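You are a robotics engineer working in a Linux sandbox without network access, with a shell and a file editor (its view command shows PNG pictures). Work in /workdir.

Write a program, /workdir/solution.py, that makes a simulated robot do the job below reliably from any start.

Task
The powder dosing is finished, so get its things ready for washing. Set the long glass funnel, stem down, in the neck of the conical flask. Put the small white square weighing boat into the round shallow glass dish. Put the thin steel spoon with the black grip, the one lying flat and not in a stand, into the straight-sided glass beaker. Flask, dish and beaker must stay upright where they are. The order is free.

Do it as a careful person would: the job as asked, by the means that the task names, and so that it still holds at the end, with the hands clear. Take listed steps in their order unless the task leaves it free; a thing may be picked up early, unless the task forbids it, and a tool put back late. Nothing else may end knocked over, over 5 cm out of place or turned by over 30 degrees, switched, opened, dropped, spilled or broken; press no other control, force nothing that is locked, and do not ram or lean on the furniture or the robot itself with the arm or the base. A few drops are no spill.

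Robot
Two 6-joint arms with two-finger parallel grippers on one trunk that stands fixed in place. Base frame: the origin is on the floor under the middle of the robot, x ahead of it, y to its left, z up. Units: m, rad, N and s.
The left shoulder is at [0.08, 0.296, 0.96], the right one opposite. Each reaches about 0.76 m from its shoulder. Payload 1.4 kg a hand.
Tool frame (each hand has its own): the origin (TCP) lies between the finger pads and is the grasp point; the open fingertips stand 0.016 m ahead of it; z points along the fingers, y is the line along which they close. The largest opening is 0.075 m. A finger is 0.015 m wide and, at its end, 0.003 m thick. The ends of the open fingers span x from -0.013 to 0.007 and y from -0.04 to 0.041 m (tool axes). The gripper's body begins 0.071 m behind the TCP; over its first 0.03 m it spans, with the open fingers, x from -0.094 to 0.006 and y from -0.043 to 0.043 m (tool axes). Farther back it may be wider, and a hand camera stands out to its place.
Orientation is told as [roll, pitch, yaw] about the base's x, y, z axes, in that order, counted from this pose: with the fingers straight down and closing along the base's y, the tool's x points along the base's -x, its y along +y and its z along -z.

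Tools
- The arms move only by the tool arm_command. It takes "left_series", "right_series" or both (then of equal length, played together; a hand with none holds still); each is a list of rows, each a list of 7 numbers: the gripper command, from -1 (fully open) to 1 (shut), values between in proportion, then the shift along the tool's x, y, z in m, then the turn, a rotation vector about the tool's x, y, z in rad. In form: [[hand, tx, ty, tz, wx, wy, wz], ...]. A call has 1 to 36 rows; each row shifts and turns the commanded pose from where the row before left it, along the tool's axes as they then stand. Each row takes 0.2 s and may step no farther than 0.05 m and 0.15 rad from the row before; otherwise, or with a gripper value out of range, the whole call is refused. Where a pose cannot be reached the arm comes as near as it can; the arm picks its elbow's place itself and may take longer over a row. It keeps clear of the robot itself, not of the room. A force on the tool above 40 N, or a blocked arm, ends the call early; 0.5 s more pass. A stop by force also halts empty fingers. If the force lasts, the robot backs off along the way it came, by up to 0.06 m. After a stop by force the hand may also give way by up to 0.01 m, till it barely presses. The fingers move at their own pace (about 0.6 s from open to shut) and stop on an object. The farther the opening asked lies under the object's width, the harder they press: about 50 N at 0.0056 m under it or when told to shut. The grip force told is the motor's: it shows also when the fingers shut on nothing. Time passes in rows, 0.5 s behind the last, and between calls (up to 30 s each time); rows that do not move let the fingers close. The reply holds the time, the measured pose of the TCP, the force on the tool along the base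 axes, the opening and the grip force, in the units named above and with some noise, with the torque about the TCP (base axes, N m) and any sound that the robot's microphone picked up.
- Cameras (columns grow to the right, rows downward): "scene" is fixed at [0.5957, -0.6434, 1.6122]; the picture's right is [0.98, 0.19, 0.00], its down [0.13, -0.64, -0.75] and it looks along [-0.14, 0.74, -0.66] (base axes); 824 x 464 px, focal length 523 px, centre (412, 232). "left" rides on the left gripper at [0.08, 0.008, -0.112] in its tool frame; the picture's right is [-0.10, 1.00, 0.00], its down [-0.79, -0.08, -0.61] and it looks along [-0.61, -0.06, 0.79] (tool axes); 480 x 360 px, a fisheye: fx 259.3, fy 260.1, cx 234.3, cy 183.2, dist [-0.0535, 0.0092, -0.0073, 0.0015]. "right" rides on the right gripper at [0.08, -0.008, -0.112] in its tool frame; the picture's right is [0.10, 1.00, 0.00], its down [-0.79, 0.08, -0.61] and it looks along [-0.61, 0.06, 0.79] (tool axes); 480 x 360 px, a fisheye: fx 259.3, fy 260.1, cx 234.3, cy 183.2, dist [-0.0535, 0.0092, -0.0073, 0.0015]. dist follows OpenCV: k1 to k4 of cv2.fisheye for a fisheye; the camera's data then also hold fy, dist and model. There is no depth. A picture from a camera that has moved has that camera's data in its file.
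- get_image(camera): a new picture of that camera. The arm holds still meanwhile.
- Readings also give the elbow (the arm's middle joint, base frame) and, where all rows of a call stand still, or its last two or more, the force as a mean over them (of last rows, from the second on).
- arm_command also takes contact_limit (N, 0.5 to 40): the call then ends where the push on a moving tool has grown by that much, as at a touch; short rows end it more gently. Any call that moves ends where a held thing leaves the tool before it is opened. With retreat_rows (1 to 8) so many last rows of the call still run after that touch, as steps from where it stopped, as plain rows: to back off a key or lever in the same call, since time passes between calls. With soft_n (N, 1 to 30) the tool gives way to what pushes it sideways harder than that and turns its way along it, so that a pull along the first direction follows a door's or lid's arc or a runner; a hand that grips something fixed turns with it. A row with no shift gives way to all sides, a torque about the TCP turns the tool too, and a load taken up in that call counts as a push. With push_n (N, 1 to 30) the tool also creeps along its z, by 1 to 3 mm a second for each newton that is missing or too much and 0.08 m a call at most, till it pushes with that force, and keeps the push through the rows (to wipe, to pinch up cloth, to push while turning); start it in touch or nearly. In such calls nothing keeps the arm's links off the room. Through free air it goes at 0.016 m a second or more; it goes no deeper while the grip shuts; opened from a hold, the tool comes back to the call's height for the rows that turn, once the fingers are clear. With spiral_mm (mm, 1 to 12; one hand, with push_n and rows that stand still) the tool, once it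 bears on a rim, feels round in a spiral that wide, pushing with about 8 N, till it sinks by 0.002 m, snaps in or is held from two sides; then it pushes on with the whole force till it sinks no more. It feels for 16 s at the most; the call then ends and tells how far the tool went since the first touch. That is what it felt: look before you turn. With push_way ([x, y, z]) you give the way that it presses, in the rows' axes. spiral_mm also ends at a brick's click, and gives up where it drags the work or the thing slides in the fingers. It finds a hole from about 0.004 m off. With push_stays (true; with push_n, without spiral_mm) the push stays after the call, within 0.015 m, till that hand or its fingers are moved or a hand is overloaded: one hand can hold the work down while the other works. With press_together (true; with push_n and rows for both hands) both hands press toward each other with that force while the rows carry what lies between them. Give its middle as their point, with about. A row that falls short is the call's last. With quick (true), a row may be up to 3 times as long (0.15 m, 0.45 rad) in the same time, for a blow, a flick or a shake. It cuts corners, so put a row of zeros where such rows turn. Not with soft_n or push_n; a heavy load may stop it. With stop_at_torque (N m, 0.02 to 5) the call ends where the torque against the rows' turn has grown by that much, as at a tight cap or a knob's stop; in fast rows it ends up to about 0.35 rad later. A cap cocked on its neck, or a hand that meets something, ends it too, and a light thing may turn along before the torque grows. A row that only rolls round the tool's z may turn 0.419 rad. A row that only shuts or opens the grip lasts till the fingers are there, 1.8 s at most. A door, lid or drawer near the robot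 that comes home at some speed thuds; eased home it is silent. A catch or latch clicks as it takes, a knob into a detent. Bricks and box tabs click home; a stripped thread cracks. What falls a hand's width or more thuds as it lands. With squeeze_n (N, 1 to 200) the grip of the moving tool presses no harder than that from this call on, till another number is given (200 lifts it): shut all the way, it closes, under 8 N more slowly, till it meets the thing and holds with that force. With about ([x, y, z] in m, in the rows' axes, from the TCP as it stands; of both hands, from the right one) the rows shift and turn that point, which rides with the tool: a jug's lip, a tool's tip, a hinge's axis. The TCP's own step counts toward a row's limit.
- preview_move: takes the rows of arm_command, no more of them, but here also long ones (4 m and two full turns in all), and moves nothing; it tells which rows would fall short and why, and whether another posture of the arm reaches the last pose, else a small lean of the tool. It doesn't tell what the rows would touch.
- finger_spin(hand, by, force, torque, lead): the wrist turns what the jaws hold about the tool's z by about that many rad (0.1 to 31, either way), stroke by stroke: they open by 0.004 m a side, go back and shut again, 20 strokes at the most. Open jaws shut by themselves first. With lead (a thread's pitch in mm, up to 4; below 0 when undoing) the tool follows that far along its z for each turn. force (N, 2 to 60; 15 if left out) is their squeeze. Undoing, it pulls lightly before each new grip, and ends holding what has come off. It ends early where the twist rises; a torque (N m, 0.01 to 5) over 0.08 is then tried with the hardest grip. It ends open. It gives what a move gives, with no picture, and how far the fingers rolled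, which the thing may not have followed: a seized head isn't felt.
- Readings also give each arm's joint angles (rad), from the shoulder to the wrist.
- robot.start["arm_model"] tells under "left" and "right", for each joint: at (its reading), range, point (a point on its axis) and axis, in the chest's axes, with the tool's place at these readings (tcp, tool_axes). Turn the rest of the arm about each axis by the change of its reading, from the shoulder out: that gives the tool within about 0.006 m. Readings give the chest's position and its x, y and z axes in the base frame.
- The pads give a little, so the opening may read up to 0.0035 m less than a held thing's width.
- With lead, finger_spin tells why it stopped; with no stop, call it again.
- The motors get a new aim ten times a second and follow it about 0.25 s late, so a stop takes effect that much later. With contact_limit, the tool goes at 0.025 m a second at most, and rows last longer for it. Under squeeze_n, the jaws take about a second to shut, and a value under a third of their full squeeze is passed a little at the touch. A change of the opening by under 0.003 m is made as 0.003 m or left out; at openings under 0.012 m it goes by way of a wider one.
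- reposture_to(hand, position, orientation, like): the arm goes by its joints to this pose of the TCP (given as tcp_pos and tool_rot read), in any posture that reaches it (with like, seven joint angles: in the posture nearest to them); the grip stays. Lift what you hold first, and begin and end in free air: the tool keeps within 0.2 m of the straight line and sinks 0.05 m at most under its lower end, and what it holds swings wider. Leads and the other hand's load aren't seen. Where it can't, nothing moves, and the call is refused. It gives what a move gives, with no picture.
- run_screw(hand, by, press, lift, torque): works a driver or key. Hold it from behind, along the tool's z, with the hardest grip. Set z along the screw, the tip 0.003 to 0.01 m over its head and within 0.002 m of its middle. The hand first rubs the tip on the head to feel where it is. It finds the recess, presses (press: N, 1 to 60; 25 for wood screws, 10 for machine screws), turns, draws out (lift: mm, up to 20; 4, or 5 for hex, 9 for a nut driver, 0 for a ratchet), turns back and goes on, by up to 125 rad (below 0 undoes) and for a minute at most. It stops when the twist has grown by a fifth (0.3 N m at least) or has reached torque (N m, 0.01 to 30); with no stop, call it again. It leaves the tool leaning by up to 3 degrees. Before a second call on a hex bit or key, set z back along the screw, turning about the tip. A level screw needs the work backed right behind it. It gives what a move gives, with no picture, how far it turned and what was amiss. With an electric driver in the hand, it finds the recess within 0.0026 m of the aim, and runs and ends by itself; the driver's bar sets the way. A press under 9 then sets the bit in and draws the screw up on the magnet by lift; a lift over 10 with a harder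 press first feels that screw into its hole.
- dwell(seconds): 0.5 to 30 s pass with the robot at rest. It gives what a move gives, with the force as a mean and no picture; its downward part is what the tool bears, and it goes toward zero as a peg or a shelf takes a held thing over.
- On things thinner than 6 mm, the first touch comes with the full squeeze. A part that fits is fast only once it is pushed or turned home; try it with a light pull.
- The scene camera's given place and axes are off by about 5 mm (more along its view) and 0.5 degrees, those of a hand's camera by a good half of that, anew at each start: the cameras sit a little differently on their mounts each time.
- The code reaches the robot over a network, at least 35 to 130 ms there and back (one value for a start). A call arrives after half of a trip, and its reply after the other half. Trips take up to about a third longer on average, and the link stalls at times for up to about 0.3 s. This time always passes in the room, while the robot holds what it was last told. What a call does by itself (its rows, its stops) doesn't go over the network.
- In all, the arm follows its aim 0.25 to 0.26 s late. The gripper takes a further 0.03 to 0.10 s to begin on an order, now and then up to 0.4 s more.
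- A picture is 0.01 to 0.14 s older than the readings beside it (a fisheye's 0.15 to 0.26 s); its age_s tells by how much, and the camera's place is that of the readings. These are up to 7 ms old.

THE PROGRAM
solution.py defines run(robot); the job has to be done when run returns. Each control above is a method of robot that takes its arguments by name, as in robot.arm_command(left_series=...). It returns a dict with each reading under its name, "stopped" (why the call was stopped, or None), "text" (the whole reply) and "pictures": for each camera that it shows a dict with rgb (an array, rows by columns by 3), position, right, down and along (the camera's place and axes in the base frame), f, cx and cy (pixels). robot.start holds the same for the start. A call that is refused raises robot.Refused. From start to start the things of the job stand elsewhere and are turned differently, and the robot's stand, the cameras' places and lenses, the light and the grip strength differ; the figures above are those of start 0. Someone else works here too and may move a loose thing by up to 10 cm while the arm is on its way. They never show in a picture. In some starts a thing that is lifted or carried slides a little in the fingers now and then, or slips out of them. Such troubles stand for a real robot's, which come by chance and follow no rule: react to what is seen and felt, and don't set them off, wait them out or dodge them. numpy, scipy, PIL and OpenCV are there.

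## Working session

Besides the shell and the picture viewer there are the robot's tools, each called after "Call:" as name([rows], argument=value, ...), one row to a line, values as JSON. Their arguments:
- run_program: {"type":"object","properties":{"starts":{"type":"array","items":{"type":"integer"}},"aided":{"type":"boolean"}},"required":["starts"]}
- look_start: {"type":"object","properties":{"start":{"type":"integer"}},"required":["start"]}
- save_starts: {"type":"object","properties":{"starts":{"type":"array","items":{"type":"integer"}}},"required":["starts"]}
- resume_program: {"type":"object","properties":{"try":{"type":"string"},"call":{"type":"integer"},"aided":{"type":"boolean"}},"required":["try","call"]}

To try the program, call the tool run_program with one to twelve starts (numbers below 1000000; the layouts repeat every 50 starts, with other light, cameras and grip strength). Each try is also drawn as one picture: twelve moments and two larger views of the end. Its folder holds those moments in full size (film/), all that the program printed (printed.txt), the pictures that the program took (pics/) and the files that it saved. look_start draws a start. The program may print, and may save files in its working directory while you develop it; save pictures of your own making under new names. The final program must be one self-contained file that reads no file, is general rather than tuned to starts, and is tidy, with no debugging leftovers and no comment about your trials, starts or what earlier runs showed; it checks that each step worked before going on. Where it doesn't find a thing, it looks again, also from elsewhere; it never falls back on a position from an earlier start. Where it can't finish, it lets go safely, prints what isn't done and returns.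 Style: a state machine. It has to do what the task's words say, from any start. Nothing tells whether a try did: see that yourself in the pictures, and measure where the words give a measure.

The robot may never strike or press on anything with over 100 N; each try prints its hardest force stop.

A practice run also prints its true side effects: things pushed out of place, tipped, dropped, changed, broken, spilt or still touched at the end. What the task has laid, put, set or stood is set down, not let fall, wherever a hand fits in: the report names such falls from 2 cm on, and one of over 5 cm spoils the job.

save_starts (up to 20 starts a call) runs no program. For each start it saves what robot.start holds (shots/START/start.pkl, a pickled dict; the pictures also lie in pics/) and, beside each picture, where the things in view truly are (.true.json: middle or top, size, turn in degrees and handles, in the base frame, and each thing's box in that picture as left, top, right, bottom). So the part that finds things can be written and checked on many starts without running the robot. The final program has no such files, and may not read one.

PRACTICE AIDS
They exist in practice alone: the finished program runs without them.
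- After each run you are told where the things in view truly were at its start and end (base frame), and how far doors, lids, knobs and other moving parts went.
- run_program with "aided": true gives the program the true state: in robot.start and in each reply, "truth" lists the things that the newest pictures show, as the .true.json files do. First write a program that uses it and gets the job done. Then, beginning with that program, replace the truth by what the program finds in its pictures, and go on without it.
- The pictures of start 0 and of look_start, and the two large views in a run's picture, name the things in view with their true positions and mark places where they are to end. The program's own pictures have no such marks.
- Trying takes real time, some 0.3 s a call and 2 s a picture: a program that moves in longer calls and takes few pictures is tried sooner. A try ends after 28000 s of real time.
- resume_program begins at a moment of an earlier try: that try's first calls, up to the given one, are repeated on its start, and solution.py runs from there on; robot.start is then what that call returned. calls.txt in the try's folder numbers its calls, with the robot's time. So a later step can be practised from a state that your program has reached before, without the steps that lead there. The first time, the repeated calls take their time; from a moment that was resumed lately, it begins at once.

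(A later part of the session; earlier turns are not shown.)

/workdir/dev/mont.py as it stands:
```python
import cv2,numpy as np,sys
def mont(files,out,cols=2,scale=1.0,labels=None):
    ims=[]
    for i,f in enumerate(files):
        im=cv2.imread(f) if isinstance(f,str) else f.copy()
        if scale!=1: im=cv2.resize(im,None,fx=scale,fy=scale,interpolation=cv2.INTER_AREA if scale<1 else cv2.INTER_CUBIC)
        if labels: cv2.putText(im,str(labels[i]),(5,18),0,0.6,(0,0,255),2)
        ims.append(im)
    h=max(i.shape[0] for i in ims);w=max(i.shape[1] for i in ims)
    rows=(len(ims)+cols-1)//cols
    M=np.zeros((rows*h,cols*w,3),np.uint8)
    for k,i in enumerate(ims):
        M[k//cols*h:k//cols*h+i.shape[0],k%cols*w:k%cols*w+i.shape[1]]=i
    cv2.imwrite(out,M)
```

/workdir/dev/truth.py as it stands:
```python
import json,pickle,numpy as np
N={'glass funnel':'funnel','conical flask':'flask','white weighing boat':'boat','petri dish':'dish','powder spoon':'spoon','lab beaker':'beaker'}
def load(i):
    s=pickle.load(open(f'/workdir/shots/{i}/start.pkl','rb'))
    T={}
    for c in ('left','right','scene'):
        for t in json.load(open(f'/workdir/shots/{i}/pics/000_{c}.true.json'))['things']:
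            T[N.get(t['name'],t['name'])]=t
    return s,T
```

```bash
cd /workdir; cat parts/p4_plan.py
```

```text
# ---------------------------------------------------------------------------------- planning

PROFILES = {                                  # shells about each thing's z: radius + 1j * height
    "beaker": np.array([0.036, 0.036 + 0.095j]),
    "flask": np.array([0.042, 0.042 + 0.01j, 0.0165 + 0.107j, 0.0175 + 0.145j]),
    "dish": np.array([0.044, 0.044 + 0.014j]),
    "funnel": np.array([0.004 - 0.142j, 0.004, 0.045 + 0.094j, 0.094j]),
    "spoon": np.array([0.006 - 0.112j, 0.003 - 0.014j, 0.02 - 0.013j, 0.02 + 0.013j, 0.013j]),
    "boat": np.array([0.03, 0.03 + 0.01j, 0.01j])}
LOAD_BALLS = {
    "funnel": np.vstack([beads([0, 0, -0.138, 0.004], [0, 0, 0, 0.005], 11),
                         beads([0, 0, 0.02, 0.013], [0, 0, 0.065, 0.03], 3),
                         np.c_[ring(0.037, 0.087, 10, LINE)[0], np.full(10, 0.009)]]),
    "spoon": np.vstack([beads([0, 0, -0.106, 0.006], [0, 0, -0.025, 0.004], 7), [[0, 0, 0, 0.016]]]),
    "boat": np.c_[ring(0.024, 0.005, 8, LINE)[0], np.full(8, 0.005)]}
WIDTH = {"boat": 0.045, "spoon": 0.032, "rod": 0.0014, "funnel": 0.0095}    # of the parts that are gripped
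WIDE = {"boat": 0.07, "spoon": 0.052, "rod": 0.022, "funnel": 0.036, None: 0.0}     # opening on the way to them
LOOSE = {"boat": 0.054, "spoon": 0.05, "funnel": 0.05}                      # and after letting go
STEM = {"spoon": "rod", "funnel": "funnel"}                                 # the parts that are round
FINGERTIP = np.array([0.006, 0, 0.018])
STEM_GRIP = 0.014                             # below the funnel's cone
LOW_END = {"boat": 0.0, "spoon": SPOON_LENGTH, "funnel": FUNNEL_STEM}
ENOUGH, PLENTY = 0.002, 0.02                  # margins of reach and clearance
BERTH = {"beaker": 0.004, "flask": 0.004}     # further distance kept from what a touch would tip over
NOBODY = np.zeros((0, 4))                     # no balls of another arm to keep clear of


class Trouble(Exception):
    """A step could not be done, or did not work."""


def pick_one(poses, index):
    return poses[0][index], poses[1][index]


def worth_of(margin):
    """The last millimetres of a margin count most."""
    return margin - 3 * np.maximum(0.008 - margin, 0)


def grid(*ranges):
    return [values.ravel() for values in np.meshgrid(*ranges)]


def grips(name):
    """Ways to take a thing: tool poses in its frame, and what each costs over the best way."""
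    if name == "boat":
        side, tilt = grid(np.arange(4) * 90, np.arange(20, 53, 4))
        axes = tool_axes(side * DEG, tilt * DEG)
        return (0.002 * UP - axes @ FINGERTIP, axes), 1e-4 * np.abs(tilt - 30)
    if name == "spoon":
        skew, roll, tilt = grid((-8, 0, 8), (-14, -7, 0, 7, 14), np.arange(3, 37, 3))
        axes = spin(0, skew * DEG) @ spin(2, roll * DEG) @ spin(1, (90 - tilt) * DEG)
        tips = np.stack([SPOON_GRIP[0] - 0.0035 - 0.0004 * np.abs(roll), 0 * tilt, 0.0003 * tilt], -1)
        return (tips - axes @ FINGERTIP, axes), 1e-4 * (np.abs(tilt - 15) + 5 * np.abs(roll) + 4 * np.abs(skew))
    roll, tilt = grid(np.arange(-45, 46, 15), np.arange(5, 31, 5))
    axes = spin(2, roll * DEG) @ spin(1, (90 - tilt) * DEG)
    return (-STEM_GRIP * UP - axes @ [-0.002, 0, 0.003], axes), 1e-4 * (np.abs(tilt - 15) + 0.7 * np.abs(roll))


def stem_grips(name):
    """Ways to take a fallen spoon by its rod or a funnel by its stem, each from all sides: tool
    poses [way, side] in the thing's frame, and their costs."""
    places, tilts, depth = {"spoon": ((-0.04, -0.052, -0.064), np.arange(-40, 41, 20), 0.01),
                            "funnel": ((-0.017, -0.032, -0.047), (6, 14, 22, 30), 0.004)}[name]
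    ways = np.array([way for way in itertools.product(places, tilts, (0, 180)) if way[1] >= 0 or way[2]])
    place, tilt, flip = ways.T[..., None]
    axes = spin(2, np.arange(0, 360, 15) * DEG) @ spin(0, flip * DEG) @ spin(1, (90 - tilt) * DEG)
    return (place[..., None] * UP - axes @ [-0.002, 0, depth], axes), 0.1 * (places[0] - place)


def roll_of(grip):
    """From which side, about the thing's z, the fingers come."""
    return np.arctan2(grip[1][1, 2], grip[1][0, 2])


def squared(part, seat):
    """A thing's pose in the tool frame once the closing fingers have centred and aligned it."""
    across = unit(seat[1][1] * [1, 1, 0]) if part in STEM.values() else np.rint(seat[1][1])
    return seat[0] * [1, 0, 1], turn(np.cross(seat[1] @ across, [0, 1, 0])) @ seat[1]


def above(grasp, height=0.035, share=1.0):
    """A pose from which the hand looks at a thing and goes down to it, or a share of the way there."""
    return shifted(grasp, share * (height * UP - 0.025 * grasp[1][..., 2]))


def lowering(name, grip, vessel, way, depth):
    """Tool poses that hold a thing over (depth 0) or down in (depth 1) its vessel.

    way holds the fingers' heading, how far the thing's top leans that way, and how much the
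    last pose is eased (0 to 1) for an arm that is short of room."""
    heading, lean, ease, depth = np.broadcast_arrays(*np.moveaxis(way, -1, 0), depth)
    if name == "funnel":                                              # it turns about the middle of the neck
        lean = lean * (1 - 0.8 * depth)
        ahead, height = 0 * depth, FLASK_HEIGHT - 0.01 + 0 * depth
        along = (1 - depth) * (FUNNEL_STEM + 0.022) + depth * (STEM_GRIP + 0.023)
    elif name == "spoon":                                             # the grip has to end inside the rim
        ahead, along = -depth * (0.012 + 0.032 * np.sin(lean)), SPOON_LENGTH + 0 * depth
        height = (1 - depth) * (BEAKER_HEIGHT + 0.02) + depth * (0.008 + 0.008 * ease)
    else:
        ahead, along, height = -0.006 * ease, 0 * depth, 0.0075 - 0.02 * np.sin(lean) + 0.03 * (1 - depth)
    facing = spin(2, heading)
    axes = facing @ spin(1, lean) @ spin(2, -roll_of(grip))
    position = vessel + ahead[..., None] * facing[..., 0] + height[..., None] * UP + along[..., None] * axes[..., 2]
    return compose((position, axes), grip)


def withdrawn(name, pose):
    """Where the hand goes when it has let go."""
    back, up = {"boat": (0.02, 0.045), "spoon": (0.06, 0.02), "funnel": (0.07, 0.015)}[name]
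    way = pose[1][..., 2] if name == "boat" else unit(pose[1][..., 2] * [1, 1, 0])
    return shifted(pose, up * UP - back * way)


def nudge(boat, dish, axes):
    """Tool poses from which and to which a fingertip in the boat draws it off the dish's rim, to the nearer side."""
    way = (boat.pose()[0] - dish.pose()[0]) * [1, 1, 0]
    out = np.linalg.norm(way)
    radii, height = ((out - 0.01, -0.016), 0.008) if out < 0.043 else ((out + 0.01, out + 0.06), 0.003)
    return [(dish.pose()[0] + height * UP + radius * unit(way) - axes @ FINGERTIP, axes) for radius in radii]


class Planner:
    """Finds poses and paths that the arms reach and that touch nothing."""

    def __init__(self, world):
        self.world = world

    def other(self, arm):
        return next(other for other in self.world.arms.values() if other is not arm)

    def clearance(self, arm, joints, opening, load=None, work=(), others=None, beyond=0.01):
        """The least gap at each posture. The fingers and the load may come near the things named in work."""
        balls, tool = arm.balls(joints, opening), arm.frames(joints)[3]
        leeway = 0.014 * bool(work) * (np.linalg.norm(balls[..., :3] - tool[0][..., None, :], axis=-1) < 0.055)
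        own = balls.shape[-2]
        if load:
            balls = np.concatenate([balls, placed(compose(tool, load[1]), LOAD_BALLS[load[0]])], -2)
        points = balls[..., :3]
        gaps = points[..., 2] - BENCH + bool(work) * (np.arange(balls.shape[-2]) >= own)
        gaps[..., :own] += leeway
        free_to = np.full(gaps.shape, 0.585)          # the bench is taken to be free only up to the job's things
        for thing in self.world.things.values():
            if not thing.known:
                continue
            profile, (position, axes) = PROFILES[thing.name], thing.bed if thing.holder else thing.pose()
            far = max(position[0] + axes[0, 2] * profile.imag + profile.real * np.hypot(*axes[0, :2]))
            far += 0.014 if thing.name == "boat" else 0.025           # the hand would overhang the low boat
            if thing.proven or not thing.fallen:
                free_to = np.maximum(free_to, far - 1.2 * np.maximum(np.abs(points[..., 1] - position[1]) - 0.05, 0))
            if work[:1] == (thing.name,) or isinstance(thing.holder, Arm):
                continue
            position, axes = thing.pose()
            count = own if thing.name in work else None
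            local = (points[..., :count, :] - position) @ axes
            flat = (np.hypot(local[..., 0], local[..., 1]) + 1j * local[..., 2])[..., None] - profile[:-1]
            steps = np.diff(profile)
            apart = np.abs(flat - np.clip((flat / steps).real, 0, 1) * steps).min(-1)
            apart += leeway if count else -BERTH.get(thing.name, 0)
            gaps[..., :count] = np.minimum(gaps[..., :count], apart)
        gaps = np.minimum(gaps, free_to + beyond - points[..., 0])
        if others is None:
            others = self.other(arm).balls(self.other(arm).joints, OPEN)
        flat = points.reshape(-1, 3)
        for ball in others[(np.abs(others[:, :3] - np.clip(others[:, :3], flat.min(0), flat.max(0))) < 0.1).all(1)]:
            gaps = np.minimum(gaps, np.linalg.norm(points - ball[:3], axis=-1) - ball[3] - 0.015)
        return (gaps - balls[..., 3]).min(-1)

    def margin(self, arm, poses, opening, load=None, work=(), others=None):
        """The lesser of reach and clearance at each tool pose, up to PLENTY."""
        joints, room = arm.solve(poses)
        room = np.array(np.minimum(room, PLENTY))
        near = room > -0.005
        if near.any():
            room[near] = np.minimum(room[near], self.clearance(arm, joints[near], opening, load, work, others))
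        return room

    def passage(self, arm, starts, ends, *conditions):
        """The least margin on the straight ways between poses that are turned alike."""
        return np.min([self.margin(arm, (position, starts[1]), *conditions)
                       for position in np.linspace(starts[0], ends[0], 4)], 0)

    def placing(self, arm, name, grip, others=None):
        """The best way to put a thing, held so, into its vessel: worth, margin and way."""
        vessel = self.world.things[VESSEL[name]].pose()[0]
        straight = np.arctan2(*(vessel - arm_root(arm.hand))[1::-1])
        leans = np.array({"boat": [0, -5], "spoon": [19, 16, 22], "funnel": [0, -5, -10, -15]}[name])
        swing, lean, ease = grid(np.arange(-60, 61, 10), leans, [0] if name == "funnel" else [0, 0.5, 1])
        ways, work = np.stack([straight + swing * DEG, lean * DEG, ease], -1), (name, VESSEL[name])
        last = lowering(name, grip, vessel, ways, 1)
        margin = self.passage(arm, last, withdrawn(name, last), LOOSE[name], None, work, others)
        cost = 4e-5 * np.abs(swing) + 4e-4 * np.abs(lean - leans[0]) + 0.005 * ease
        best = np.argsort(cost - worth_of(margin))[:20]
        poses = lowering(name, grip, vessel, ways[best, None], np.array([0, 0.4, 0.8, 1]))
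        load = name, inverse(grip)
        margin = np.minimum(margin[best], self.margin(arm, poses, WIDTH[name], load, work, others).min(1))
        worth = worth_of(margin) - cost[best]
        return worth.max(), margin[worth.argmax()], ways[best[worth.argmax()]]

    def grasping(self, arm, name, part, grasps, others=None):
        """The margin of grasps on the way down and back, and while the fingers close."""
        conditions = None, (name,), others
        closing = [self.margin(arm, grasps, opening, *conditions)
                   for opening in np.linspace(WIDE[part], WIDTH[part], 3)[1:]]
        return np.min([self.passage(arm, above(grasps), grasps, WIDE[part], *conditions), *closing], 0)

    def taking(self, name, pose):
        """The best hand and grip for taking a thing and putting it into its vessel: margin, arm, grip, way."""
        ways, costs = grips(name)
        grasps, best = compose(pose, ways), (-np.inf, -np.inf, None, None, None)
        for arm in self.world.arms.values():
            margins = self.grasping(arm, name, name, grasps, NOBODY)
            worths = worth_of(margins) - 0.002 * np.abs(arm.solve(grasps)[0][:, 5])
            for k in np.argsort(costs - worths):
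                if worths[k] - costs[k] > best[0] and margins[k] > -0.005:
                    grip = inverse(squared(name, inverse(pick_one(ways, k))))
                    worth, margin, way = self.placing(arm, name, grip, NOBODY)
                    worth = min(worths[k], worth) + 0.1 * (worths[k] + worth - 2 * PLENTY) - costs[k]
                    if worth > best[0]:
                        best = worth, min(margins[k], margin), arm, pick_one(ways, k), way
        return best[1:]

    def laying(self, arm, name, part, grip, others=None, floor=-np.inf):
        """The best place to lay a thing, held so, for a new grip: worth (if over floor), margin and tool pose."""
        here = self.world.things[name].pose()[0]
        x, y, yaw = grid((0.41, 0.45, 0.49), np.clip(here[1], -0.3, 0.3) + np.arange(-0.16, 0.17, 0.04),
                         np.arange(-120, 121, 15) * DEG)
        places = resting(POSTURES[name][0], x + LOW_END[name] * np.maximum(np.cos(yaw), 0), y, yaw)
        poses = compose(shifted(places, (0.004 if part == "rod" else 0.002) * UP),
                        compose((np.zeros(3), spin(2, -roll_of(grip))), grip))
        margin = self.passage(arm, above(poses), poses, WIDE[part], (name, inverse(grip)), (name,), others)
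        worths = worth_of(margin) - 0.008 * np.abs(yaw) - 0.02 * np.linalg.norm(places[0] - here, axis=1)
        best = floor, -np.inf, None
        for k in np.argsort(-worths)[:5]:
            if worths[k] > best[0]:
                worth = worths[k] + np.clip(self.taking(name, pick_one(places, k))[0] - 0.012, -0.02, 0)
                if worth > best[0]:
                    best = worth, margin[k], pick_one(poses, k)
        return best

    def relaying(self, thing):
        """The best hand and grip for taking a fallen spoon or funnel only to lay it anew: margin, arm, grip."""
        name, part = thing.name, STEM[thing.name]
        ways, costs = stem_grips(name)
        grasps, best = compose(thing.pose(), ways), (-np.inf, -np.inf, None, None)
        for arm in self.world.arms.values():
            lowest = (placed(grasps, hand_balls(arm.hand, WIDE[part])) @ [0, 0, 1, -1]).min(-1)
            margins = np.where(lowest > BENCH - 0.001, self.grasping(arm, name, part, grasps, NOBODY), -1)
            worths = worth_of(margins) - costs - 0.008 * np.abs(grasps[1][..., 2, 1])
            for way in np.argsort(-worths.max(1)):
                k = way, worths[way].argmax()
                if margins[k] > -ENOUGH and worths[k] + PLENTY > best[0]:
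                    worth, margin, pose = self.laying(arm, name, part, pick_one(ways, k), NOBODY, best[0] - worths[k])
                    if pose is not None:
                        best = worths[k] + worth, min(margins[k], margin), arm, pick_one(ways, k)
        return best[1:]

    def nudging(self, boat, dish):
        """The best hand and pose for drawing the boat off the dish's rim: margin, arm, grip."""
        yaw, tilt = grid(np.arange(-60, 61, 10), np.arange(20, 51, 5))
        start, end = nudge(boat, dish, tool_axes(yaw * DEG, tilt * DEG))
        ways = []
        for arm in self.world.arms.values():
            margins = np.min([self.passage(arm, start, poses, 0.0, None, ("boat", "dish"), NOBODY)
                              for poses in (above(start), end)], 0)
            k = np.argmax(margins - 1e-4 * np.abs(tilt - 30) - 0.002 * np.abs(arm.solve(start)[0][:, 5]))
            ways.append((margins[k], arm, compose(inverse(boat.pose()), pick_one(start, k))))
        return max(ways, key=lambda way: way[0])

    def lookout(self, arm, point, along, others, used, farthest):
        """A pose from which this arm's camera sees a point from near by, if possible along a given
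        line and away from the used places; or None."""
        straight = np.arctan2(*(point - arm_root(arm.hand))[1::-1])
        swing, tilt, distance = grid(np.arange(-45, 46, 15), np.arange(35, 66, 10),
                                     (0.2, 0.25, 0.3, 0.36, 0.43, 0.5, 0.58))
        axes = tool_axes(straight + swing * DEG, tilt * DEG)
        eye = point - distance[:, None] * (axes @ [-0.35, 0, 0.94])
        poses = eye - axes @ arm.mount[0], axes
        sight = point + np.linspace(0.3, 1, 12)[:, None, None] * (eye - point)
        free = (np.linalg.norm(sight[..., None, :] - others[:, :3], axis=-1) - others[:, 3]).min((0, 2))
        margin = self.margin(arm, poses, OPEN, others=others + [0, 0, 0, 0.02])
        worth = margin + 0.5 * np.minimum(free, 0.04) - 0.1 * distance + 0.015 * np.abs(unit(point - eye) @ along)
        worth -= sum(0.02 * (np.linalg.norm(poses[0] - place, axis=1) < 0.08) for place in used)
        worth = np.where((margin > 0.012) & (distance <= farthest), worth, -1)
        return pick_one(poses, worth.argmax()) if worth.max() > -1 else None

    def route(self, arm, goal):
        """A smooth path of joint angles to the goal that keeps its distance from everything."""
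        share = np.linspace(0, 1, 31)[:, None]
        line = arm.joints + share * (goal - arm.joints)
        bulges = np.hstack([6.75 * share * (1 - share) ** 2, 6.75 * share ** 2 * (1 - share)])
        load, opening = self.world.load_of(arm), arm.opening
        plenty, beyond = (0.024, 0.024) if load and load[0] == "boat" else (0.035, 0.01)
        ends = self.clearance(arm, line[[0, -1]], opening, load)
        wanted, least = (np.minimum(ends + slope * np.hstack([share, 1 - share]), most).min(1)
                         for slope, most in ((0.15, plenty), (0.1, 0.009)))
        lift = joints_for(arm.hand, shifted(links(arm.hand, line[[0, -1]])[3], 0.005 * UP))[0] - line[[0, -1]]
        bends, clear = np.arange(16)[:, None, None] * np.clip(lift, -0.04, 0.04), 0
        low = np.minimum(JOINT_LOW + [0.03, 0.03, 0.4, 0.03, 0.03, 0.03], line)      # the elbow stays well bent
        for sigma in (0.04, 0.1, 0.2, 0.15, 0.1, 0.06, 0.06, 0.3, 0.2, 0.15, 0.1, 0.06, 0.04, 0):
            paths = np.clip(line + bulges @ bends, low, np.maximum(JOINT_HIGH - 0.03, line))
            lack = np.maximum(wanted[1::2] - self.clearance(arm, paths[:, 1::2], opening, load, beyond=beyond), 0)
            height = links(arm.hand, paths)[3][0][..., 2].mean(1) * bool(load)          # a load is carried low
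            k = (lack.max(1) + lack.mean(1) + 0.004 * np.square(bends).sum((1, 2)) + 0.2 * height).argmin()
            path, clear = paths[k], clear + (lack[k].max() < 0.008)
            if clear == 2 or not bends[k].any() and clear:
                break
            scatter = sigma * self.world.rng.normal(size=(32, 2, 6)) * [0.6, 1, 1, 1, 0.5, 0.5]
            bends = np.vstack([bends[k] * np.linspace(0.4, 1, 4)[:, None, None], bends[k] + scatter])
        if (self.clearance(arm, path, opening, load, beyond=beyond) < least - 0.003).any():
            raise Trouble(f"no free path for the {arm.hand} arm")
        return path
```

```bash
cd /workdir; cat parts/p5_task.py
```

```text
# ------------------------------------------------------------------------------------ moving

class Driver:
    """Moves the arms to true poses and takes the pictures."""

    LAG = np.array([0.17, 0.55, 0.4, 0.4, 0.25, 0.25]) * DEG      # how far friction keeps each joint behind its aim

    def __init__(self, robot, world, planner):
        self.robot, self.world, self.planner = robot, world, planner

    def look(self, *cameras):
        return self.world.study({camera: self.robot.get_image(camera=camera)["pictures"][camera] for camera in cameras})

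    def send(self, arm, steps, **options):
        rows = [[float(arm.grip), *map(float, step)] for step in steps]
        reply = self.robot.arm_command(**{arm.hand + "_series": rows}, **options)
        for each in self.world.arms.values():
            each.read(reply)
        for thing in self.world.things.values():
            if thing.holder is arm:
                thing.loosen(SLIP[thing.name] * min(len(rows) / 60, 0.5))
        if reply["stopped"]:
            arm.lead = np.zeros(6)
            raise Trouble(f"the {arm.hand} arm stopped: {reply['stopped']}")

    def play(self, arm, path, pace=1.0, rest=2):
        """Runs along a path of joint angles, easing in and out and leading by the joints' lag."""
        def steps_along(joints):
            poses = links(arm.hand, np.array(joints))[3]
            shift, axes = compose(inverse(pick_one(poses, slice(-1))), pick_one(poses, slice(1, None)))
            return np.hstack([shift, turn_of(axes)])

        effort = np.linalg.norm(steps_along(path).reshape(-1, 2, 3), axis=-1) / [0.028, 0.085]
        progress = np.r_[0, np.cumsum(effort.max(1) + 1e-9)]
        share = np.linspace(0, 1, int(1.3 * progress[-1] / pace) + 2)
        times = (share - 0.6 * np.sin(2 * np.pi * share) / (2 * np.pi)) * progress[-1]
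        path = np.stack([np.interp(times, progress, angles) for angles in path.T], -1)
        aims = [path[0] + arm.lead]
        for joints, move in zip(path[1:], np.diff(path, axis=0)):
            arm.lead = np.clip(arm.lead + 1.5 * move, -self.LAG, self.LAG)
            aims.append(joints + arm.lead)
        steps = steps_along(aims + aims[-1:] * rest)
        for part in np.array_split(steps, (len(steps) - 1) // 36 + 1):
            self.send(arm, part)

    def follow(self, arm, path, pace=1.0, rest=2):
        """Plays a path and tells whether the hand got on; if it is held up, it stops pushing."""
        self.play(arm, path, pace, rest)
        start, here, goal = links(arm.hand, np.array([path[0], arm.joints, path[-1]]))[3][0]
        short, come = np.linalg.norm([goal - here, here - start], axis=1)
        held_up = short > 0.03 or short > 0.007 and come < 0.2 * short
        PRINT("   short", round(1000 * short), round(1000 * come), "HELD" * int(held_up))
        if held_up:
            self.play(arm, np.linspace(path[-1], arm.joints, 5), pace)
        if held_up and short > 0.016:
            raise Trouble(f"the {arm.hand} arm is held up")
        return not held_up

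    def join(self, arm, path):
        """The path, eased so that it begins where the arm is."""
        return path + np.linspace(1, 0, len(path))[:, None] * (arm.joints - path[0])

    def travel(self, arm, pose, pace=1.0):
        """Goes to a pose by any free path."""
        joints, room = arm.solve(pose)
        if room < -0.003:
            raise Trouble(f"the {arm.hand} arm does not reach")
        path = self.planner.route(arm, joints)
        halt = max(np.flatnonzero(path[:, 2] > 0.8), default=0)
        if halt > 3 and joints[2] < 0.7:              # an elbow that overshoots its straight position stays locked
            self.follow(arm, path[:halt + 1], pace)
            path = self.join(arm, path[halt:])
        self.follow(arm, path, pace)

    def glide(self, arm, pose, pace=0.4):
        """Goes straight to a pose near by; tells whether the hand got on."""
        poses = twisted(arm.pose(), np.linspace(0, 1, 9)[:, None] * twist_between(arm.pose(), pose))
        return self.follow(arm, self.join(arm, np.clip(arm.solve(poses)[0], JOINT_LOW, JOINT_HIGH)), pace, 3)

    def miss(self, arm, pose, point):
        """How far a point that rides with the tool is from where this pose would put it."""
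        return apply(arm.pose()[1] - pose[1], point) + arm.pose()[0] - pose[0]

    def settle(self, arm, pose, point=np.zeros(3), within=0.0015):
        """Glides to a pose, and again while a point that rides with the tool is not there and nothing is in the way."""
        for _ in range(3):
            askew = np.linalg.norm(twist_between(arm.pose(), pose)[3:])
            there = np.linalg.norm(self.miss(arm, pose, point) / within) <= 1 and askew <= 1.5 * DEG
            if there or not self.glide(arm, pose):
                return

    def open_to(self, arm, opening):
        arm.grip = 1 - 2 * opening / OPEN
        self.send(arm, np.zeros((2, 6)))

    def shut(self, arm, force):
        arm.grip = 1.0
        self.send(arm, np.zeros((8, 6)), squeeze_n=force)

    def park(self, arm):
        """Takes an empty hand out of the way and opens it."""
        pose = np.array([0.3, 0.3 * SIDE[arm.hand], 1.12]), tool_axes(0.0, 35 * DEG)
        if np.linalg.norm(arm.pose()[0] - pose[0]) > 0.04:
            self.travel(arm, pose)
        if arm.grip > -1:
            self.open_to(arm, OPEN)


# ----------------------------------------------------------------------------- state machine

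SQUEEZE = {"boat": 3, "spoon": 25, "funnel": 25}
# How far from its vessel's middle, and how high, the lower end of each thing may be when it is in.
INSIDE = {"boat": (0.009, 0.013), "spoon": (0.04, 0.035), "funnel": (0.05, 0.018)}
VIEWPOINTS = ((0.40, 0.30, 1.09, 0, 25), (0.46, 0.15, 1.11, -20, 30), (0.46, 0.05, 1.11, -30, 38),
              (0.36, 0.38, 1.08, 15, 20), (0.34, 0.12, 1.07, -25, 15))        # x, y, z, yaw, tilt of the left hand
GRASPS, SETBACKS, CARRIES = 10, 14, 5                         # the most for each thing; for each grasp
LAST_TRIES = 6                                                # further setbacks while a thing is laid aside


class State(enum.Enum):
    RAISE = "lift the hands over the bench"
    SURVEY = "find all things"
    CHOOSE = "pick the next thing, the hand and the grip"
    PREPARE = "set the other hand to watch the vessel"
    APPROACH = "bring the hand over the thing"
    GRASP = "take hold of the thing"
    LIFT = "lift the thing"
    CARRY = "bring the thing over its vessel"
    ALIGN = "line the thing up with the vessel's mouth"
    LOWER = "lower the thing in"
    RELEASE = "let go and draw back"
    CHECK = "see that the thing is in"
    NUDGE = "draw the boat off the dish's rim"
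    LAY_DOWN = "lay the thing on the bench for a new grip"
    RECOVER = "get clear after a step that failed"
    GIVE_UP = "set down what is still held"
    FINISH = "check the whole job"
    DONE = "nothing more to do"


class Task:
    """Each state has a method of the same name that returns the next state or raises Trouble."""

    def __init__(self, robot):
        self.robot, self.world = robot, World(robot)
        self.planner = Planner(self.world)
        self.driver = Driver(robot, self.world, self.planner)
        self.done, self.failures = set(), []
        self.grasps, self.setbacks, self.carries = collections.Counter(), collections.Counter(), 0
        self.thing = self.vessel = self.arm = self.helper = None      # the work in hand
        self.part = self.grip = self.way = None                       # its plan; with no way, it is only laid anew
        self.posted, self.posts = False, []                           # whether the helper watches; from where it did

    def run(self):
        state = State.RAISE
        while state is not State.DONE:
            try:
                STEP_NOTE(self, state)
                state = getattr(self, "do_" + state.name.lower())()
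            except (Trouble, self.robot.Refused, np.linalg.LinAlgError) as trouble:
                print(f"Could not {state.value}: {trouble}")
                PRINT("TROUBLE", trouble)
                self.failures.append(state)
                self.setbacks[self.thing] += 1
                if self.setbacks[self.thing] < SETBACKS + LAST_TRIES:
                    state = State.RECOVER
                else:
                    state = State.DONE if state is State.GIVE_UP else State.GIVE_UP
        for name, vessel in VESSEL.items():
            print(f"The {name} is in the {vessel}." if name in self.done else
                  f"NOT DONE: the {name} has not been seen in the {vessel}.")

    # What the states share.

    def watch(self, thing, *cameras):
        """Looks till the thing shows at rest, or has twice not shown."""
        unseen = 0
        for _ in range(10):
            before = thing.pose()
            self.driver.look(*cameras)
            unseen += not thing.seen()
            if unseen == 2 or thing.seen() and not differs(before, thing.pose(), 0.005, 4 * DEG):
                return

    def cameras(self):
        """The cameras that face the vessel, the best first."""
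        return [self.helper.hand] * self.posted + ["scene", self.arm.hand]

    def holding(self):
        return self.arm.grip == 1 and self.arm.opening > 0.6 * WIDTH[self.part]

    def check_hold(self):
        if not self.holding():
            raise Trouble(f"the {self.thing.name} has left the fingers")

    def grasp_pose(self):
        return compose(self.thing.pose(), self.grip)

    def lowered(self, depth):
        grip = inverse(self.thing.seat()) if self.thing.holder is self.arm else self.grip
        return lowering(self.thing.name, grip, self.vessel.pose()[0], self.way, depth)

    def low_end(self):
        """The held thing's lower end, in the tool frame."""
        return compose(self.thing.seat(), (-LOW_END[self.thing.name] * UP, np.eye(3)))[0]

    def is_in(self, thing):
        """Whether the newest pictures show a thing standing with its lower end down in its vessel."""
        vessel = self.world.things[VESSEL[thing.name]]
        if not (thing.seen() and vessel.known):
            return False
        end = compose(thing.pose(), (-LOW_END[thing.name] * UP, np.eye(3)))[0] - vessel.pose()[0]
        radius, height = INSIDE[thing.name]
        return thing.pose()[1][2, 2] > 0.65 and end[2] < height and np.hypot(*end[:2]) < radius

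    def post_helper(self, farthest, *poses):
        """Brings the free hand to where it sees the vessel's mouth from the side, clear of the
        working hand's way through these poses and into the vessel."""
        arm, last = self.arm, self.lowered(1)
        stops = [arm.solve(pose)[0] for pose in (*poses, self.lowered(0), last, withdrawn(self.thing.name, last))]
        postures = np.vstack([arm.joints] + [np.linspace(a, b, 3) for a, b in itertools.pairwise(stops)])
        mouth = self.vessel.pose()[0] + (PROFILES[self.vessel.name][-1].imag + 0.02) * UP
        swept = np.vstack(arm.balls(postures, OPEN))
        pose = self.planner.lookout(self.helper, mouth, last[1][:, 1], swept, self.posts, farthest)
        if pose is not None:
            self.posts.append(pose[0])
            self.driver.travel(self.helper, pose)
            self.posted = True

    def park_helper(self):
        self.posted = False
        self.driver.park(self.helper)

    def park_both(self):
        self.posted = False
        stuck = self.failures.count(State.RECOVER) % 2 == 1           # then the other arm may be in the way
        for arm in sorted(self.world.arms.values(), key=lambda arm: (arm is self.arm) != stuck):
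            self.driver.park(arm)

    # The states.

    def do_raise(self):
        pictures = self.robot.start["pictures"]
        self.world.study({"scene": pictures["scene"]})
        for arm in self.world.arms.values():
            self.world.calibrate_mount(arm, pictures[arm.hand])
            position = arm.pose()[0]
            if position[2] < 1.0:
                self.driver.glide(arm, shifted(arm.pose(), (1.0 - position[2]) * UP), 1.0)
            high = [(np.array([0.3, 0.3 * SIDE[arm.hand], z]), tool_axes(0.0, tilt * DEG))
                    for z, tilt in ((1.05, 15), (1.12, 35))]
            self.driver.follow(arm, np.vstack([np.linspace(a, b, 8) for a, b in itertools.pairwise(
                [arm.joints] + [arm.solve(pose)[0] for pose in high])]))
        return State.SURVEY

    def do_survey(self):
        things = self.world.things.values()
        self.driver.look("scene", *SIDE)
        for (x, y, z, yaw, tilt), arm in itertools.product(VIEWPOINTS, self.world.arms.values()):
            if not any(thing.sought for thing in things):
                break
            side = SIDE[arm.hand]
            pose = np.array([x, y * side, z]), tool_axes(yaw * side * DEG, tilt * DEG)
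            self.driver.park(self.planner.other(arm))
            if self.planner.margin(arm, pose, OPEN) > 0.01:
                self.driver.travel(arm, pose)
                self.driver.look(arm.hand, "scene")
        for thing in things:
            thing.sought = not thing.known
        return State.CHOOSE

    def do_choose(self):
        self.done.update(name for name in VESSEL if self.is_in(self.world.things[name]))
        self.park_both()
        for name in VESSEL:
            thing, vessel = self.world.things[name], self.world.things[VESSEL[name]]
            located = thing.known and vessel.known and (thing.holder is None or thing.seen())
            if name in self.done or not located or self.grasps[thing] >= GRASPS or self.setbacks[thing] >= SETBACKS:
                continue
            (margin, arm, self.grip, self.way), self.part = self.planner.taking(name, thing.pose()), name
            PRINT(name, margin, arm and arm.hand)
            if margin < ENOUGH and thing.fallen and name in STEM:
                other = self.planner.relaying(thing)
                PRINT("relay", other[0], other[2] and other[2][0], other[2] and compose(thing.pose(), other[2])[1][:, 2])
                if other[0] > margin + ENOUGH:
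                    (margin, arm, self.grip), self.part, self.way = other, STEM[name], None
            if name == "boat" and not differs(thing.pose(), vessel.pose(), 0.06 if margin > ENOUGH else 0.09, np.pi):
                (margin, arm, self.grip), self.part, self.way = self.planner.nudging(thing, vessel), None, None
            if margin > -ENOUGH:
                self.grasps[thing] += 1
                self.thing, self.vessel, self.arm, self.helper = thing, vessel, arm, self.planner.other(arm)
                return State.APPROACH if self.way is None else State.PREPARE
        left = [name for name in VESSEL if name not in self.done]
        if left and self.failures.count(State.CHOOSE) < 2:
            for name in left:
                self.world.things[name].question()
                self.world.things[VESSEL[name]].question()
            raise Trouble(f"no way to take the {left[0]} as things show")
        return State.FINISH

    def do_prepare(self):
        self.carries, self.posts = 0, []
        scene, = self.driver.look("scene")
        self.thing.backdrop = scene.gray, scene.usable
        if self.thing.name != "boat":
            self.post_helper(0.45, above(self.grasp_pose(), 0.09), self.grasp_pose())
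            self.driver.look(self.helper.hand)
        return State.APPROACH

    def do_approach(self):
        arm, thing = self.arm, self.thing
        wide, planned = WIDE[self.part], self.grasp_pose()
        thing.witnesses.discard(arm.hand)
        for height in (0.09, 0.035):
            pose = above(self.grasp_pose(), height)
            if height > 0.05 and self.planner.margin(arm, pose, wide) < 0.01:
                continue
            if height < 0.05 or self.planner.margin(arm, pose, OPEN) < 0.015:
                self.driver.open_to(arm, wide)
            self.driver.travel(arm, pose)
            self.watch(thing, "scene", arm.hand)
            if not thing.seen():
                thing.lose()
                raise Trouble(f"the {thing.name} is not there")
            if differs(planned, self.grasp_pose(), 0.025, 10 * DEG):
                return State.CHOOSE
        if arm.hand not in thing.witnesses and self.setbacks[thing] < 4:
            thing.question()
            raise Trouble(f"the {thing.name} does not show under the hand")
        return State.GRASP if self.part else State.NUDGE

    def do_grasp(self):
        arm, thing = self.arm, self.thing
        if self.planner.grasping(arm, thing.name, self.part, self.grasp_pose()) < -2 * ENOUGH:
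            return State.CHOOSE
        for share in (0.5, 0.1):
            planned = self.grasp_pose()
            self.driver.glide(arm, above(planned, share=share))
            self.watch(thing, arm.hand)
            if not thing.seen():
                self.driver.look("scene", arm.hand)
            if thing.missed() or differs(planned, self.grasp_pose(), 0.01, 8 * DEG):
                raise Trouble(f"the {thing.name} is not between the fingers")
        self.driver.settle(arm, self.grasp_pose(), FINGERTIP)
        self.driver.shut(arm, SQUEEZE[thing.name])
        if not self.holding() or arm.opening > WIDTH[self.part] + 0.003:
            raise Trouble(f"the fingers did not close on the {thing.name} as planned")
        thing.attach(arm, squared(self.part, compose(inverse(arm.pose()), thing.pose())),
                     spread([0.002, 0.0008, 0.002], np.array([1.5, 2, 1.5]) * DEG))
        return State.LIFT

    def do_lift(self):
        self.driver.glide(self.arm, above(self.arm.pose(), share=0.75))
        self.check_hold()
        return State.CARRY

    def do_carry(self):
        arm, name, grip = self.arm, self.thing.name, inverse(self.thing.seat())
        self.carries += 1
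        if self.way is None or self.carries > CARRIES or self.setbacks[self.thing] >= SETBACKS:
            return State.LAY_DOWN
        worth, margin, self.way = self.planner.placing(arm, name, grip)
        if self.posted and self.planner.placing(arm, name, grip, NOBODY)[0] > worth + ENOUGH:
            self.park_helper()
            _, margin, self.way = self.planner.placing(arm, name, grip)
        PRINT(margin, self.way)
        if margin < -ENOUGH:
            return State.LAY_DOWN
        pose = shifted(self.lowered(0), 0.025 * UP)
        if name == "boat" or arm.solve(pose)[1] < 0.003:
            pose = shifted(self.lowered(0), 0.01 * UP)
        self.driver.travel(arm, pose, 0.8)
        return State.ALIGN

    def do_align(self):
        arm, thing, vessel = self.arm, self.thing, self.vessel
        planned = self.lowered(0)
        if not self.posted and (thing.name != "boat" or self.carries > 1):
            self.post_helper(0.6)
        for _ in range(5):
            self.check_hold()
            self.watch(vessel, *self.cameras())
            for each in [vessel] + [thing] * (thing.name != "boat"):
                if each.missed() or not each.seen() and self.carries < 3:       # out of all sight, it goes by the grip
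                    raise Trouble(f"the {each.name} does not show")
            if arm.solve(self.lowered(0))[1] < 0.005:
                self.way = self.planner.placing(arm, thing.name, inverse(thing.seat()))[2]
            aim = self.lowered(0)
            if differs(planned, aim, 0.03, 8 * DEG):
                return State.CARRY
            off = self.driver.miss(arm, aim, self.low_end())
            if np.hypot(*off[:2]) < 0.004 and abs(off[2]) < 0.015 and not differs(aim, arm.pose(), 0.02, 3 * DEG):
                return State.LOWER
            self.driver.settle(arm, aim, self.low_end(), np.array([0.002, 0.002, 0.006]))
        raise Trouble(f"the {thing.name} does not come to rest over the {vessel.name}")

    def do_lower(self):
        arm, name = self.arm, self.thing.name
        for depth in {"boat": (0.75,), "spoon": (0.4, 0.85), "funnel": (0.2, 0.55, 0.9)}[name]:
            self.driver.glide(arm, self.lowered(depth))
            self.check_hold()
            planned = self.vessel.pose()
            self.driver.look(self.helper.hand if self.posted else arm.hand)
            if differs(planned, self.vessel.pose(), 0.008, np.pi):
                raise Trouble(f"the {self.vessel.name} has moved")
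        self.driver.settle(arm, self.lowered(1), self.low_end(), np.array([0.002, 0.002, 0.003]))
        return State.RELEASE

    def do_release(self):
        arm, thing, name = self.arm, self.thing, self.thing.name
        seat = compose(inverse(self.vessel.pose()), compose(self.lowered(1), thing.seat()))
        if name == "funnel":
            thing.attach(self.vessel, ((FUNNEL_STEM + 0.004) * UP, np.eye(3)),
                         spread([0.006, 0.006, 0.003], [4 * DEG, 4 * DEG, 0]))
        elif name == "spoon":
            thing.attach(self.vessel, shifted(seat, -0.004 * UP), spread([0.005, 0.005, 0.003], 12 * DEG), -0.05)
        else:
            thing.attach(self.vessel, (np.r_[seat[0][:2], 0.004], spin(2, yaw_of(seat))),
                         spread([0.005, 0.005, 0.001], [0, 0, 6 * DEG]))
        for opening in (0.013, 0.017, 0.021, 0.025, 0.029) if name == "funnel" else ():
            self.driver.open_to(arm, opening)              # the cone sinks between the fingers step by step
        self.driver.open_to(arm, LOOSE[name])
        self.driver.glide(arm, withdrawn(name, arm.pose()))
        return State.CHECK

    def do_check(self):
        thing = self.thing
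        self.driver.look(*self.cameras())
        if not self.is_in(thing):
            self.park_both()
            thing.loosen(2 * thing.doubt)
            self.driver.look("scene", *SIDE)
        PRINT(thing.sightings, thing.seat()[0])
        if not self.is_in(thing):
            thing.sought = thing.fallen = True
            if thing.name == "boat":
                thing.lose()
            raise Trouble(f"the {thing.name} does not show in the {self.vessel.name}")
        return State.CHOOSE

    def do_nudge(self):
        arm = self.arm
        start, end = nudge(self.thing, self.vessel, self.grasp_pose()[1])
        self.driver.settle(arm, start, FINGERTIP)
        self.driver.glide(arm, end, 0.15)
        self.thing.lose()
        self.driver.glide(arm, above(arm.pose(), 0.06))
        self.driver.open_to(arm, OPEN)
        return State.SURVEY

    def do_lay_down(self):
        arm, thing = self.arm, self.thing
        self.park_helper()
        self.driver.look("scene", self.helper.hand)
        for swing in np.array([0, 20, -20, 40, -40, 60, -60]) * DEG:      # the bench turns a drooping thing back
            grip = compose(inverse(thing.seat()), (np.zeros(3), spin(1, swing)))
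            _, margin, pose = self.planner.laying(arm, thing.name, self.part, grip)
            PRINT(swing, margin, pose[0], pose[1][:, 2])
            if margin > -ENOUGH - 0.002 * self.failures.count(State.LAY_DOWN):
                break
        else:
            raise Trouble(f"no free place for the {thing.name}")
        self.driver.travel(arm, above(pose, 0.035 + 0.12 * abs(np.sin(swing))), 0.8)
        self.driver.settle(arm, pose, FINGERTIP, 0.003)
        self.driver.open_to(arm, WIDE[self.part])
        thing.lose()
        thing.fallen = True
        self.driver.glide(arm, above(arm.pose(), 0.06))
        return State.SURVEY

    def do_recover(self):
        arm, thing, failed = self.arm, self.thing, self.failures[-1]
        if failed in (State.RECOVER, State.LAY_DOWN):                 # what seems to be in the way may be elsewhere
            self.driver.look("scene", *SIDE)
        if self.failures[-3:] == [State.RECOVER] * 3:
            low = min(self.world.arms.values(), key=lambda each: each.pose()[0][2])
            self.driver.glide(low, above(low.pose(), 0.03))
        if arm is not None and thing.holder is arm:
            self.driver.shut(arm, SQUEEZE[thing.name])
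            if self.holding():
                if failed is State.LOWER:
                    self.driver.glide(arm, shifted(arm.pose(), (self.lowered(0)[0][2] - arm.pose()[0][2]) * UP))
                self.park_helper()
                return State.CARRY
            if failed in (State.ALIGN, State.LOWER):
                return State.RELEASE
            thing.lose()
        if failed in (State.GRASP, State.LIFT, State.CARRY, State.NUDGE, State.LAY_DOWN):
            thing.fallen = True
            self.driver.open_to(arm, WIDE[self.part])
            if arm.pose()[0][2] < BENCH + 0.08:
                self.driver.glide(arm, above(arm.pose()))
        self.park_both()
        return State.SURVEY

    def do_give_up(self):
        arm, thing = self.arm, self.thing
        if arm is not None and thing.holder is arm:
            balls = np.vstack([arm.balls(arm.joints, OPEN), placed(thing.pose(), LOAD_BALLS[thing.name])])
            gap = (balls[:, 2] - balls[:, 3]).min() - BENCH
            with contextlib.suppress(Trouble):                        # held up, the thing rests on something
                self.driver.glide(arm, shifted(arm.pose(), -max(gap, 0) * UP), 0.25)
            self.driver.open_to(arm, WIDE[self.part])
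            thing.lose()
            self.driver.glide(arm, above(arm.pose(), 0.06))
        return State.DONE

    def do_finish(self):
        self.park_both()
        self.driver.look("scene", *SIDE)
        placed_things = [self.world.things[name] for name in sorted(self.done)]
        for thing in placed_things:
            thing.sought = thing.missed()
        if any(thing.sought for thing in placed_things):
            self.driver.look("scene", *SIDE)
        for thing in placed_things:
            if thing.seen() and not self.is_in(thing):
                self.done.remove(thing.name)
                raise Trouble(f"the {thing.name} is no longer in the {VESSEL[thing.name]}")
        self.done.update(name for name in VESSEL if self.is_in(self.world.things[name]))
        return State.DONE


def run(robot):
    Task(robot).run()


def PRINT(*a): pass
def STEP_NOTE(*a): pass
```

```bash
cd /workdir; cat dev/t60.py; echo ------; cat dev/t61.py; echo ------; cat dev/t62.py; echo ------; cat dev/resume3.py; echo -----; cat dev/build.sh; echo ----; cat dev/ed.py; nproc; free -g
```

```text
"""clearance along descent and lift for the spoon that fell by the cabinet"""
from lib import *
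start,T=load(49)
W=World(type('r',(),{'start':start}));P=Planner(W)
for n,t in W.things.items(): t.rest(true_pose(n,T[n]),n)
s=W.things['spoon'];s.fallen=True
for dx in (0,-.004,-.008,.004):
  for post in (0,1):
    s.rest(resting(POSTURES['spoon'][post],.651+dx,-.309,105*DEG),'spoon');s.proven=True
    m=P.taking('spoon',s.pose())[0];mm,arm,grip=P.relaying(s)
    print(dx,post,round(m,4),round(mm,4))
    if grip is None: continue
    p=compose(s.pose(),grip);print('  cam',compose(p,arm.mount)[0].round(3),'fingers',p[1][:,2].round(2),'grip',grip[0].round(3))
    for h in (.035,.02):
        line=twisted(p,np.linspace(0,1,9)[:,None]*twist_between(p,above(p,h)))
        print('  ',h,(1000*P.margin(arm,line,.022,None,('spoon',),NOBODY)).round(1))
------
"""nominal margins on all layouts: t61.py PARTSDIR"""
import sys,glob,numpy as np,lib,time
from truth import load
G={};exec(''.join(open(f).read() for f in sorted(glob.glob(f'/workdir/{sys.argv[1]}/p*.py'))),G);globals().update({k:v for k,v in G.items() if not k.startswith('__')})
out=[];t0=time.time()
for i in range(50):
    start,T=load(i);W=World(type('r',(),{'start':start}));P=Planner(W)
    for n,t in W.things.items(): t.rest(lib.true_pose(n,T[n]),n)
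    row=[]
    for n in VESSEL:
        t=W.things[n];v=W.things[VESSEL[n]];m,arm,grip,way=P.taking(n,t.pose())
        if grip is None: row+=[-99,-99];continue
        p=compose(t.pose(),grip);line=twisted(p,np.linspace(0,1,9)[:,None]*twist_between(p,above(p)))
        b=arm.balls(arm.solve(line)[0],WIDE[n]);d=9
        for k in('beaker','flask'):
            pr=PROFILES[k];l=b[...,:3]-W.things[k].pose()[0];f=(np.hypot(l[...,0],l[...,1])+1j*l[...,2])[...,None]-pr[:-1];st=np.diff(pr)
            d=min(d,(np.abs(f-np.clip((f/st).real,0,1)*st).min(-1)-b[...,3]).min())
        row+=[m*1000,d*1000]
        t.attach(v,compose(inverse(v.pose()),compose(lowering(n,grip,v.pose()[0],way,1),inverse(grip))),spread(.001,.01))
    out.append(row)
np.save(f'/tmp/m_{sys.argv[1]}.npy',out);print(round(time.time()-t0))
------
"""feasibility for fallen things: t62.py PARTSDIR"""
import sys,glob,numpy as np,lib,time
from truth import load
G={};exec(''.join(open(f).read() for f in sorted(glob.glob(f'/workdir/{sys.argv[1]}/p*.py'))),G);globals().update({k:v for k,v in G.items() if not k.startswith('__')})
out=[];t0=time.time();rng=np.random.default_rng(1)
for i in list(range(50))*2:
    start,T=load(i);W=World(type('r',(),{'start':start}));P=Planner(W)
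    for n,t in W.things.items(): t.rest(lib.true_pose(n,T[n]),n)
    n='spoon';t=W.things[n];a,b=t.pose()[0][:2],W.things[VESSEL[n]].pose()[0][:2]
    while 1:
        c=a+rng.uniform(0,1)*(b-a)+rng.normal(size=2)*.05;yaw=rng.uniform(-np.pi,np.pi)*(1 if rng.random()<.5 else .3)
        p=resting(POSTURES[n][int(rng.random()<.4)],*c,yaw);B=placed(p,LOAD_BALLS[n])
        if B[:,0].max()<.68 and B[:,0].min()>.34 and all((np.hypot(*(B[:,:2]-W.things[k].pose()[0][:2]).T)-B[:,3]).min()>r for k,r in(('beaker',.036),('flask',.042),('dish',.044),('funnel',.05))): break
    t.rest(p,n);t.fallen=t.proven=True
    m=P.taking(n,p)[0];r=P.relaying(t)[0] if m<ENOUGH else -1
    out.append([i,*c,yaw/DEG,max(m,-.099)*1000,max(r,-.099)*1000,np.linalg.norm(c-b)*1000,*(b-c)])
np.save(f'/tmp/f_{sys.argv[1]}.npy',out);print(round(time.time()-t0))
------

# ---- practice only: begins at a survey of a resumed try, with the spoon fallen
_spy_init=_Spy.__init__
def _resumed(s,r):
    _spy_init(s,r);pics={}
    for c in ('scene','left','right'):
        x=r.get_image(camera=c);pics[c]=x['pictures'][c]
    s.start={**r.start,'pictures':pics}
_Spy.__init__=_resumed
def _raise(self):
    W=self.world;P=self.robot.start['pictures']
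    W.things['spoon'].fallen=True;self.done.add('boat');W.things['boat'].sought=False
    find=World.find;World.find=lambda s,v,t: None if t.name=='boat' else find(s,v,t)
    W.study({'scene':P['scene']})
    for arm in W.arms.values(): W.calibrate_mount(arm,P[arm.hand])
    return State.SURVEY
Task.do_raise=_raise
-----
#!/bin/bash
# build.sh [final | drop "names" seed]
cd /workdir
if [ "$1" = final ]; then python dev/strip.py; else cat parts/p*.py dev/debug.py > solution.py; fi
if [ "$1" = drop ]; then sed "s/__DROPS__/'$2'.split()/; s/__SEED__/${3:-0}/" dev/drop.py >> solution.py; fi
python -m py_compile solution.py && rm -rf __pycache__
----
def sub(f,a,b):
    f='/workdir/parts/'+{0:'p0_head',1:'p1_robot',2:'p2_vision',3:'p3_world',4:'p4_plan',5:'p5_task'}[f]+'.py'
    s=open(f).read(); assert s.count(a)==1,(f,a,s.count(a)); open(f,'w').write(s.replace(a,b))
def between(f,a,b,new):
    f='/workdir/parts/'+{0:'p0_head',1:'p1_robot',2:'p2_vision',3:'p3_world',4:'p4_plan',5:'p5_task'}[f]+'.py'
    s=open(f).read(); assert s.count(a)==1,(f,a,s.count(a)); i=s.index(a);j=s.index(b,i+1); open(f,'w').write(s[:i]+new+s[j:])
2
               total        used        free      shared  buff/cache   available
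Mem:               3           0           3           0           0           3
Swap:              0           0           0
```

```bash
cd /workdir; ls runs/051_start49 runs/051_start49/film | head -50; head -c 5000 runs/051_start49/printed.txt; cd dev; python -c "
from lib import *
start,T=load(49)
for n in T: print(n, {k:v for k,v in T[n].items() if k not in('box',)})
"
```

```text
runs/051_start49:
calls.txt
film
film.png
log.pkl
log.txt
pics
printed.txt
solution.py
v000.jpg
v001.jpg
v002.jpg
v003.jpg
v004.jpg
v005.jpg
v006.jpg
v007.jpg
v008.jpg
v009.jpg
v010.jpg
v011.jpg
v012.jpg
v013.jpg
v014.jpg
v015.jpg
v016.jpg
v017.jpg
v018.jpg
v019.jpg
v020.jpg
v021.jpg
v022.jpg
v023.jpg
v024.jpg
v025.jpg
v026.jpg
v027.jpg
v028.jpg
v029.jpg
v030.jpg
v031.jpg
v032.jpg
v033.jpg
v034.jpg
v035.jpg
v036.jpg
v037.jpg
v038.jpg
v039.jpg
v040.jpg
Could not line the thing up with the vessel's mouth: the funnel does not show
Could not pick the next thing, the hand and the grip: no way to take the spoon as things show
Could not lay the thing on the bench for a new grip: the right arm is held up
Could not line the thing up with the vessel's mouth: the beaker does not show
Could not line the thing up with the vessel's mouth: the beaker does not show
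Could not line the thing up with the vessel's mouth: the beaker does not show
Could not line the thing up with the vessel's mouth: the beaker does not show
Could not line the thing up with the vessel's mouth: the beaker does not show
Could not lay the thing on the bench for a new grip: the right arm is held up
Could not line the thing up with the vessel's mouth: the beaker does not show
Could not line the thing up with the vessel's mouth: the beaker does not show
Could not line the thing up with the vessel's mouth: the beaker does not show
Could not line the thing up with the vessel's mouth: the beaker does not show
Could not line the thing up with the vessel's mouth: the beaker does not show
Could not lift the thing: the right arm stopped: stopped in row 6 (right hand): the held thing left the tool; the commanded pose is now the measured one
Could not line the thing up with the vessel's mouth: the beaker does not show
Could not pick the next thing, the hand and the grip: no way to take the spoon as things show
The boat is in the dish.
NOT DONE: the spoon has not been seen in the beaker.
The funnel is in the flask.
funnel {'name': 'glass funnel', 'centre': [0.495, 0.05, 0.934], 'size': [0.09, 0.09, 0.236], 'yaw': 180.0, 'tilt': 80, 'foot_top_z': [0.87, 0.999]}
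flask {'name': 'conical flask', 'centre': [0.623, -0.121, 0.982], 'size': [0.084, 0.084, 0.145], 'yaw': 178.0, 'tilt': 0, 'foot_top_z': [0.91, 1.055]}
boat {'name': 'white weighing boat', 'centre': [0.496, 0.191, 0.915], 'size': [0.046, 0.046, 0.01], 'yaw': 89.0, 'tilt': 0, 'foot_top_z': [0.91, 0.92]}
dish {'name': 'petri dish', 'centre': [0.656, 0.153, 0.917], 'size': [0.088, 0.088, 0.014], 'yaw': 91.0, 'tilt': 0, 'foot_top_z': [0.91, 0.924]}
spoon {'name': 'powder spoon', 'centre': [0.46, -0.15, 0.924], 'size': [0.028, 0.032, 0.124], 'yaw': -179.0, 'tilt': 90, 'foot_top_z': [0.91, 0.938]}
beaker {'name': 'lab beaker', 'centre': [0.535, -0.241, 0.957], 'size': [0.075, 0.071, 0.095], 'yaw': -124.0, 'tilt': 0, 'foot_top_z': [0.91, 1.005]}
balance power key {'name': 'balance power key', 'centre': [0.677, 0.295, 0.959], 'handles': [[0.677, 0.294, 0.961]], 'moves': 'slides', 'axis': [0.0, 0.28, -0.96], 'now': -0.0, 'shut_open': [0.0, 0.002]}
balance front door {'name': 'balance front door', 'centre': [0.642, 0.47, 1.099], 'handles': [[0.633, 0.388, 1.09]], 'moves': 'slides', 'axis': [0.0, 1.0, 0.0], 'now': 0.0, 'shut_open': [0.0, 0.16]}
```

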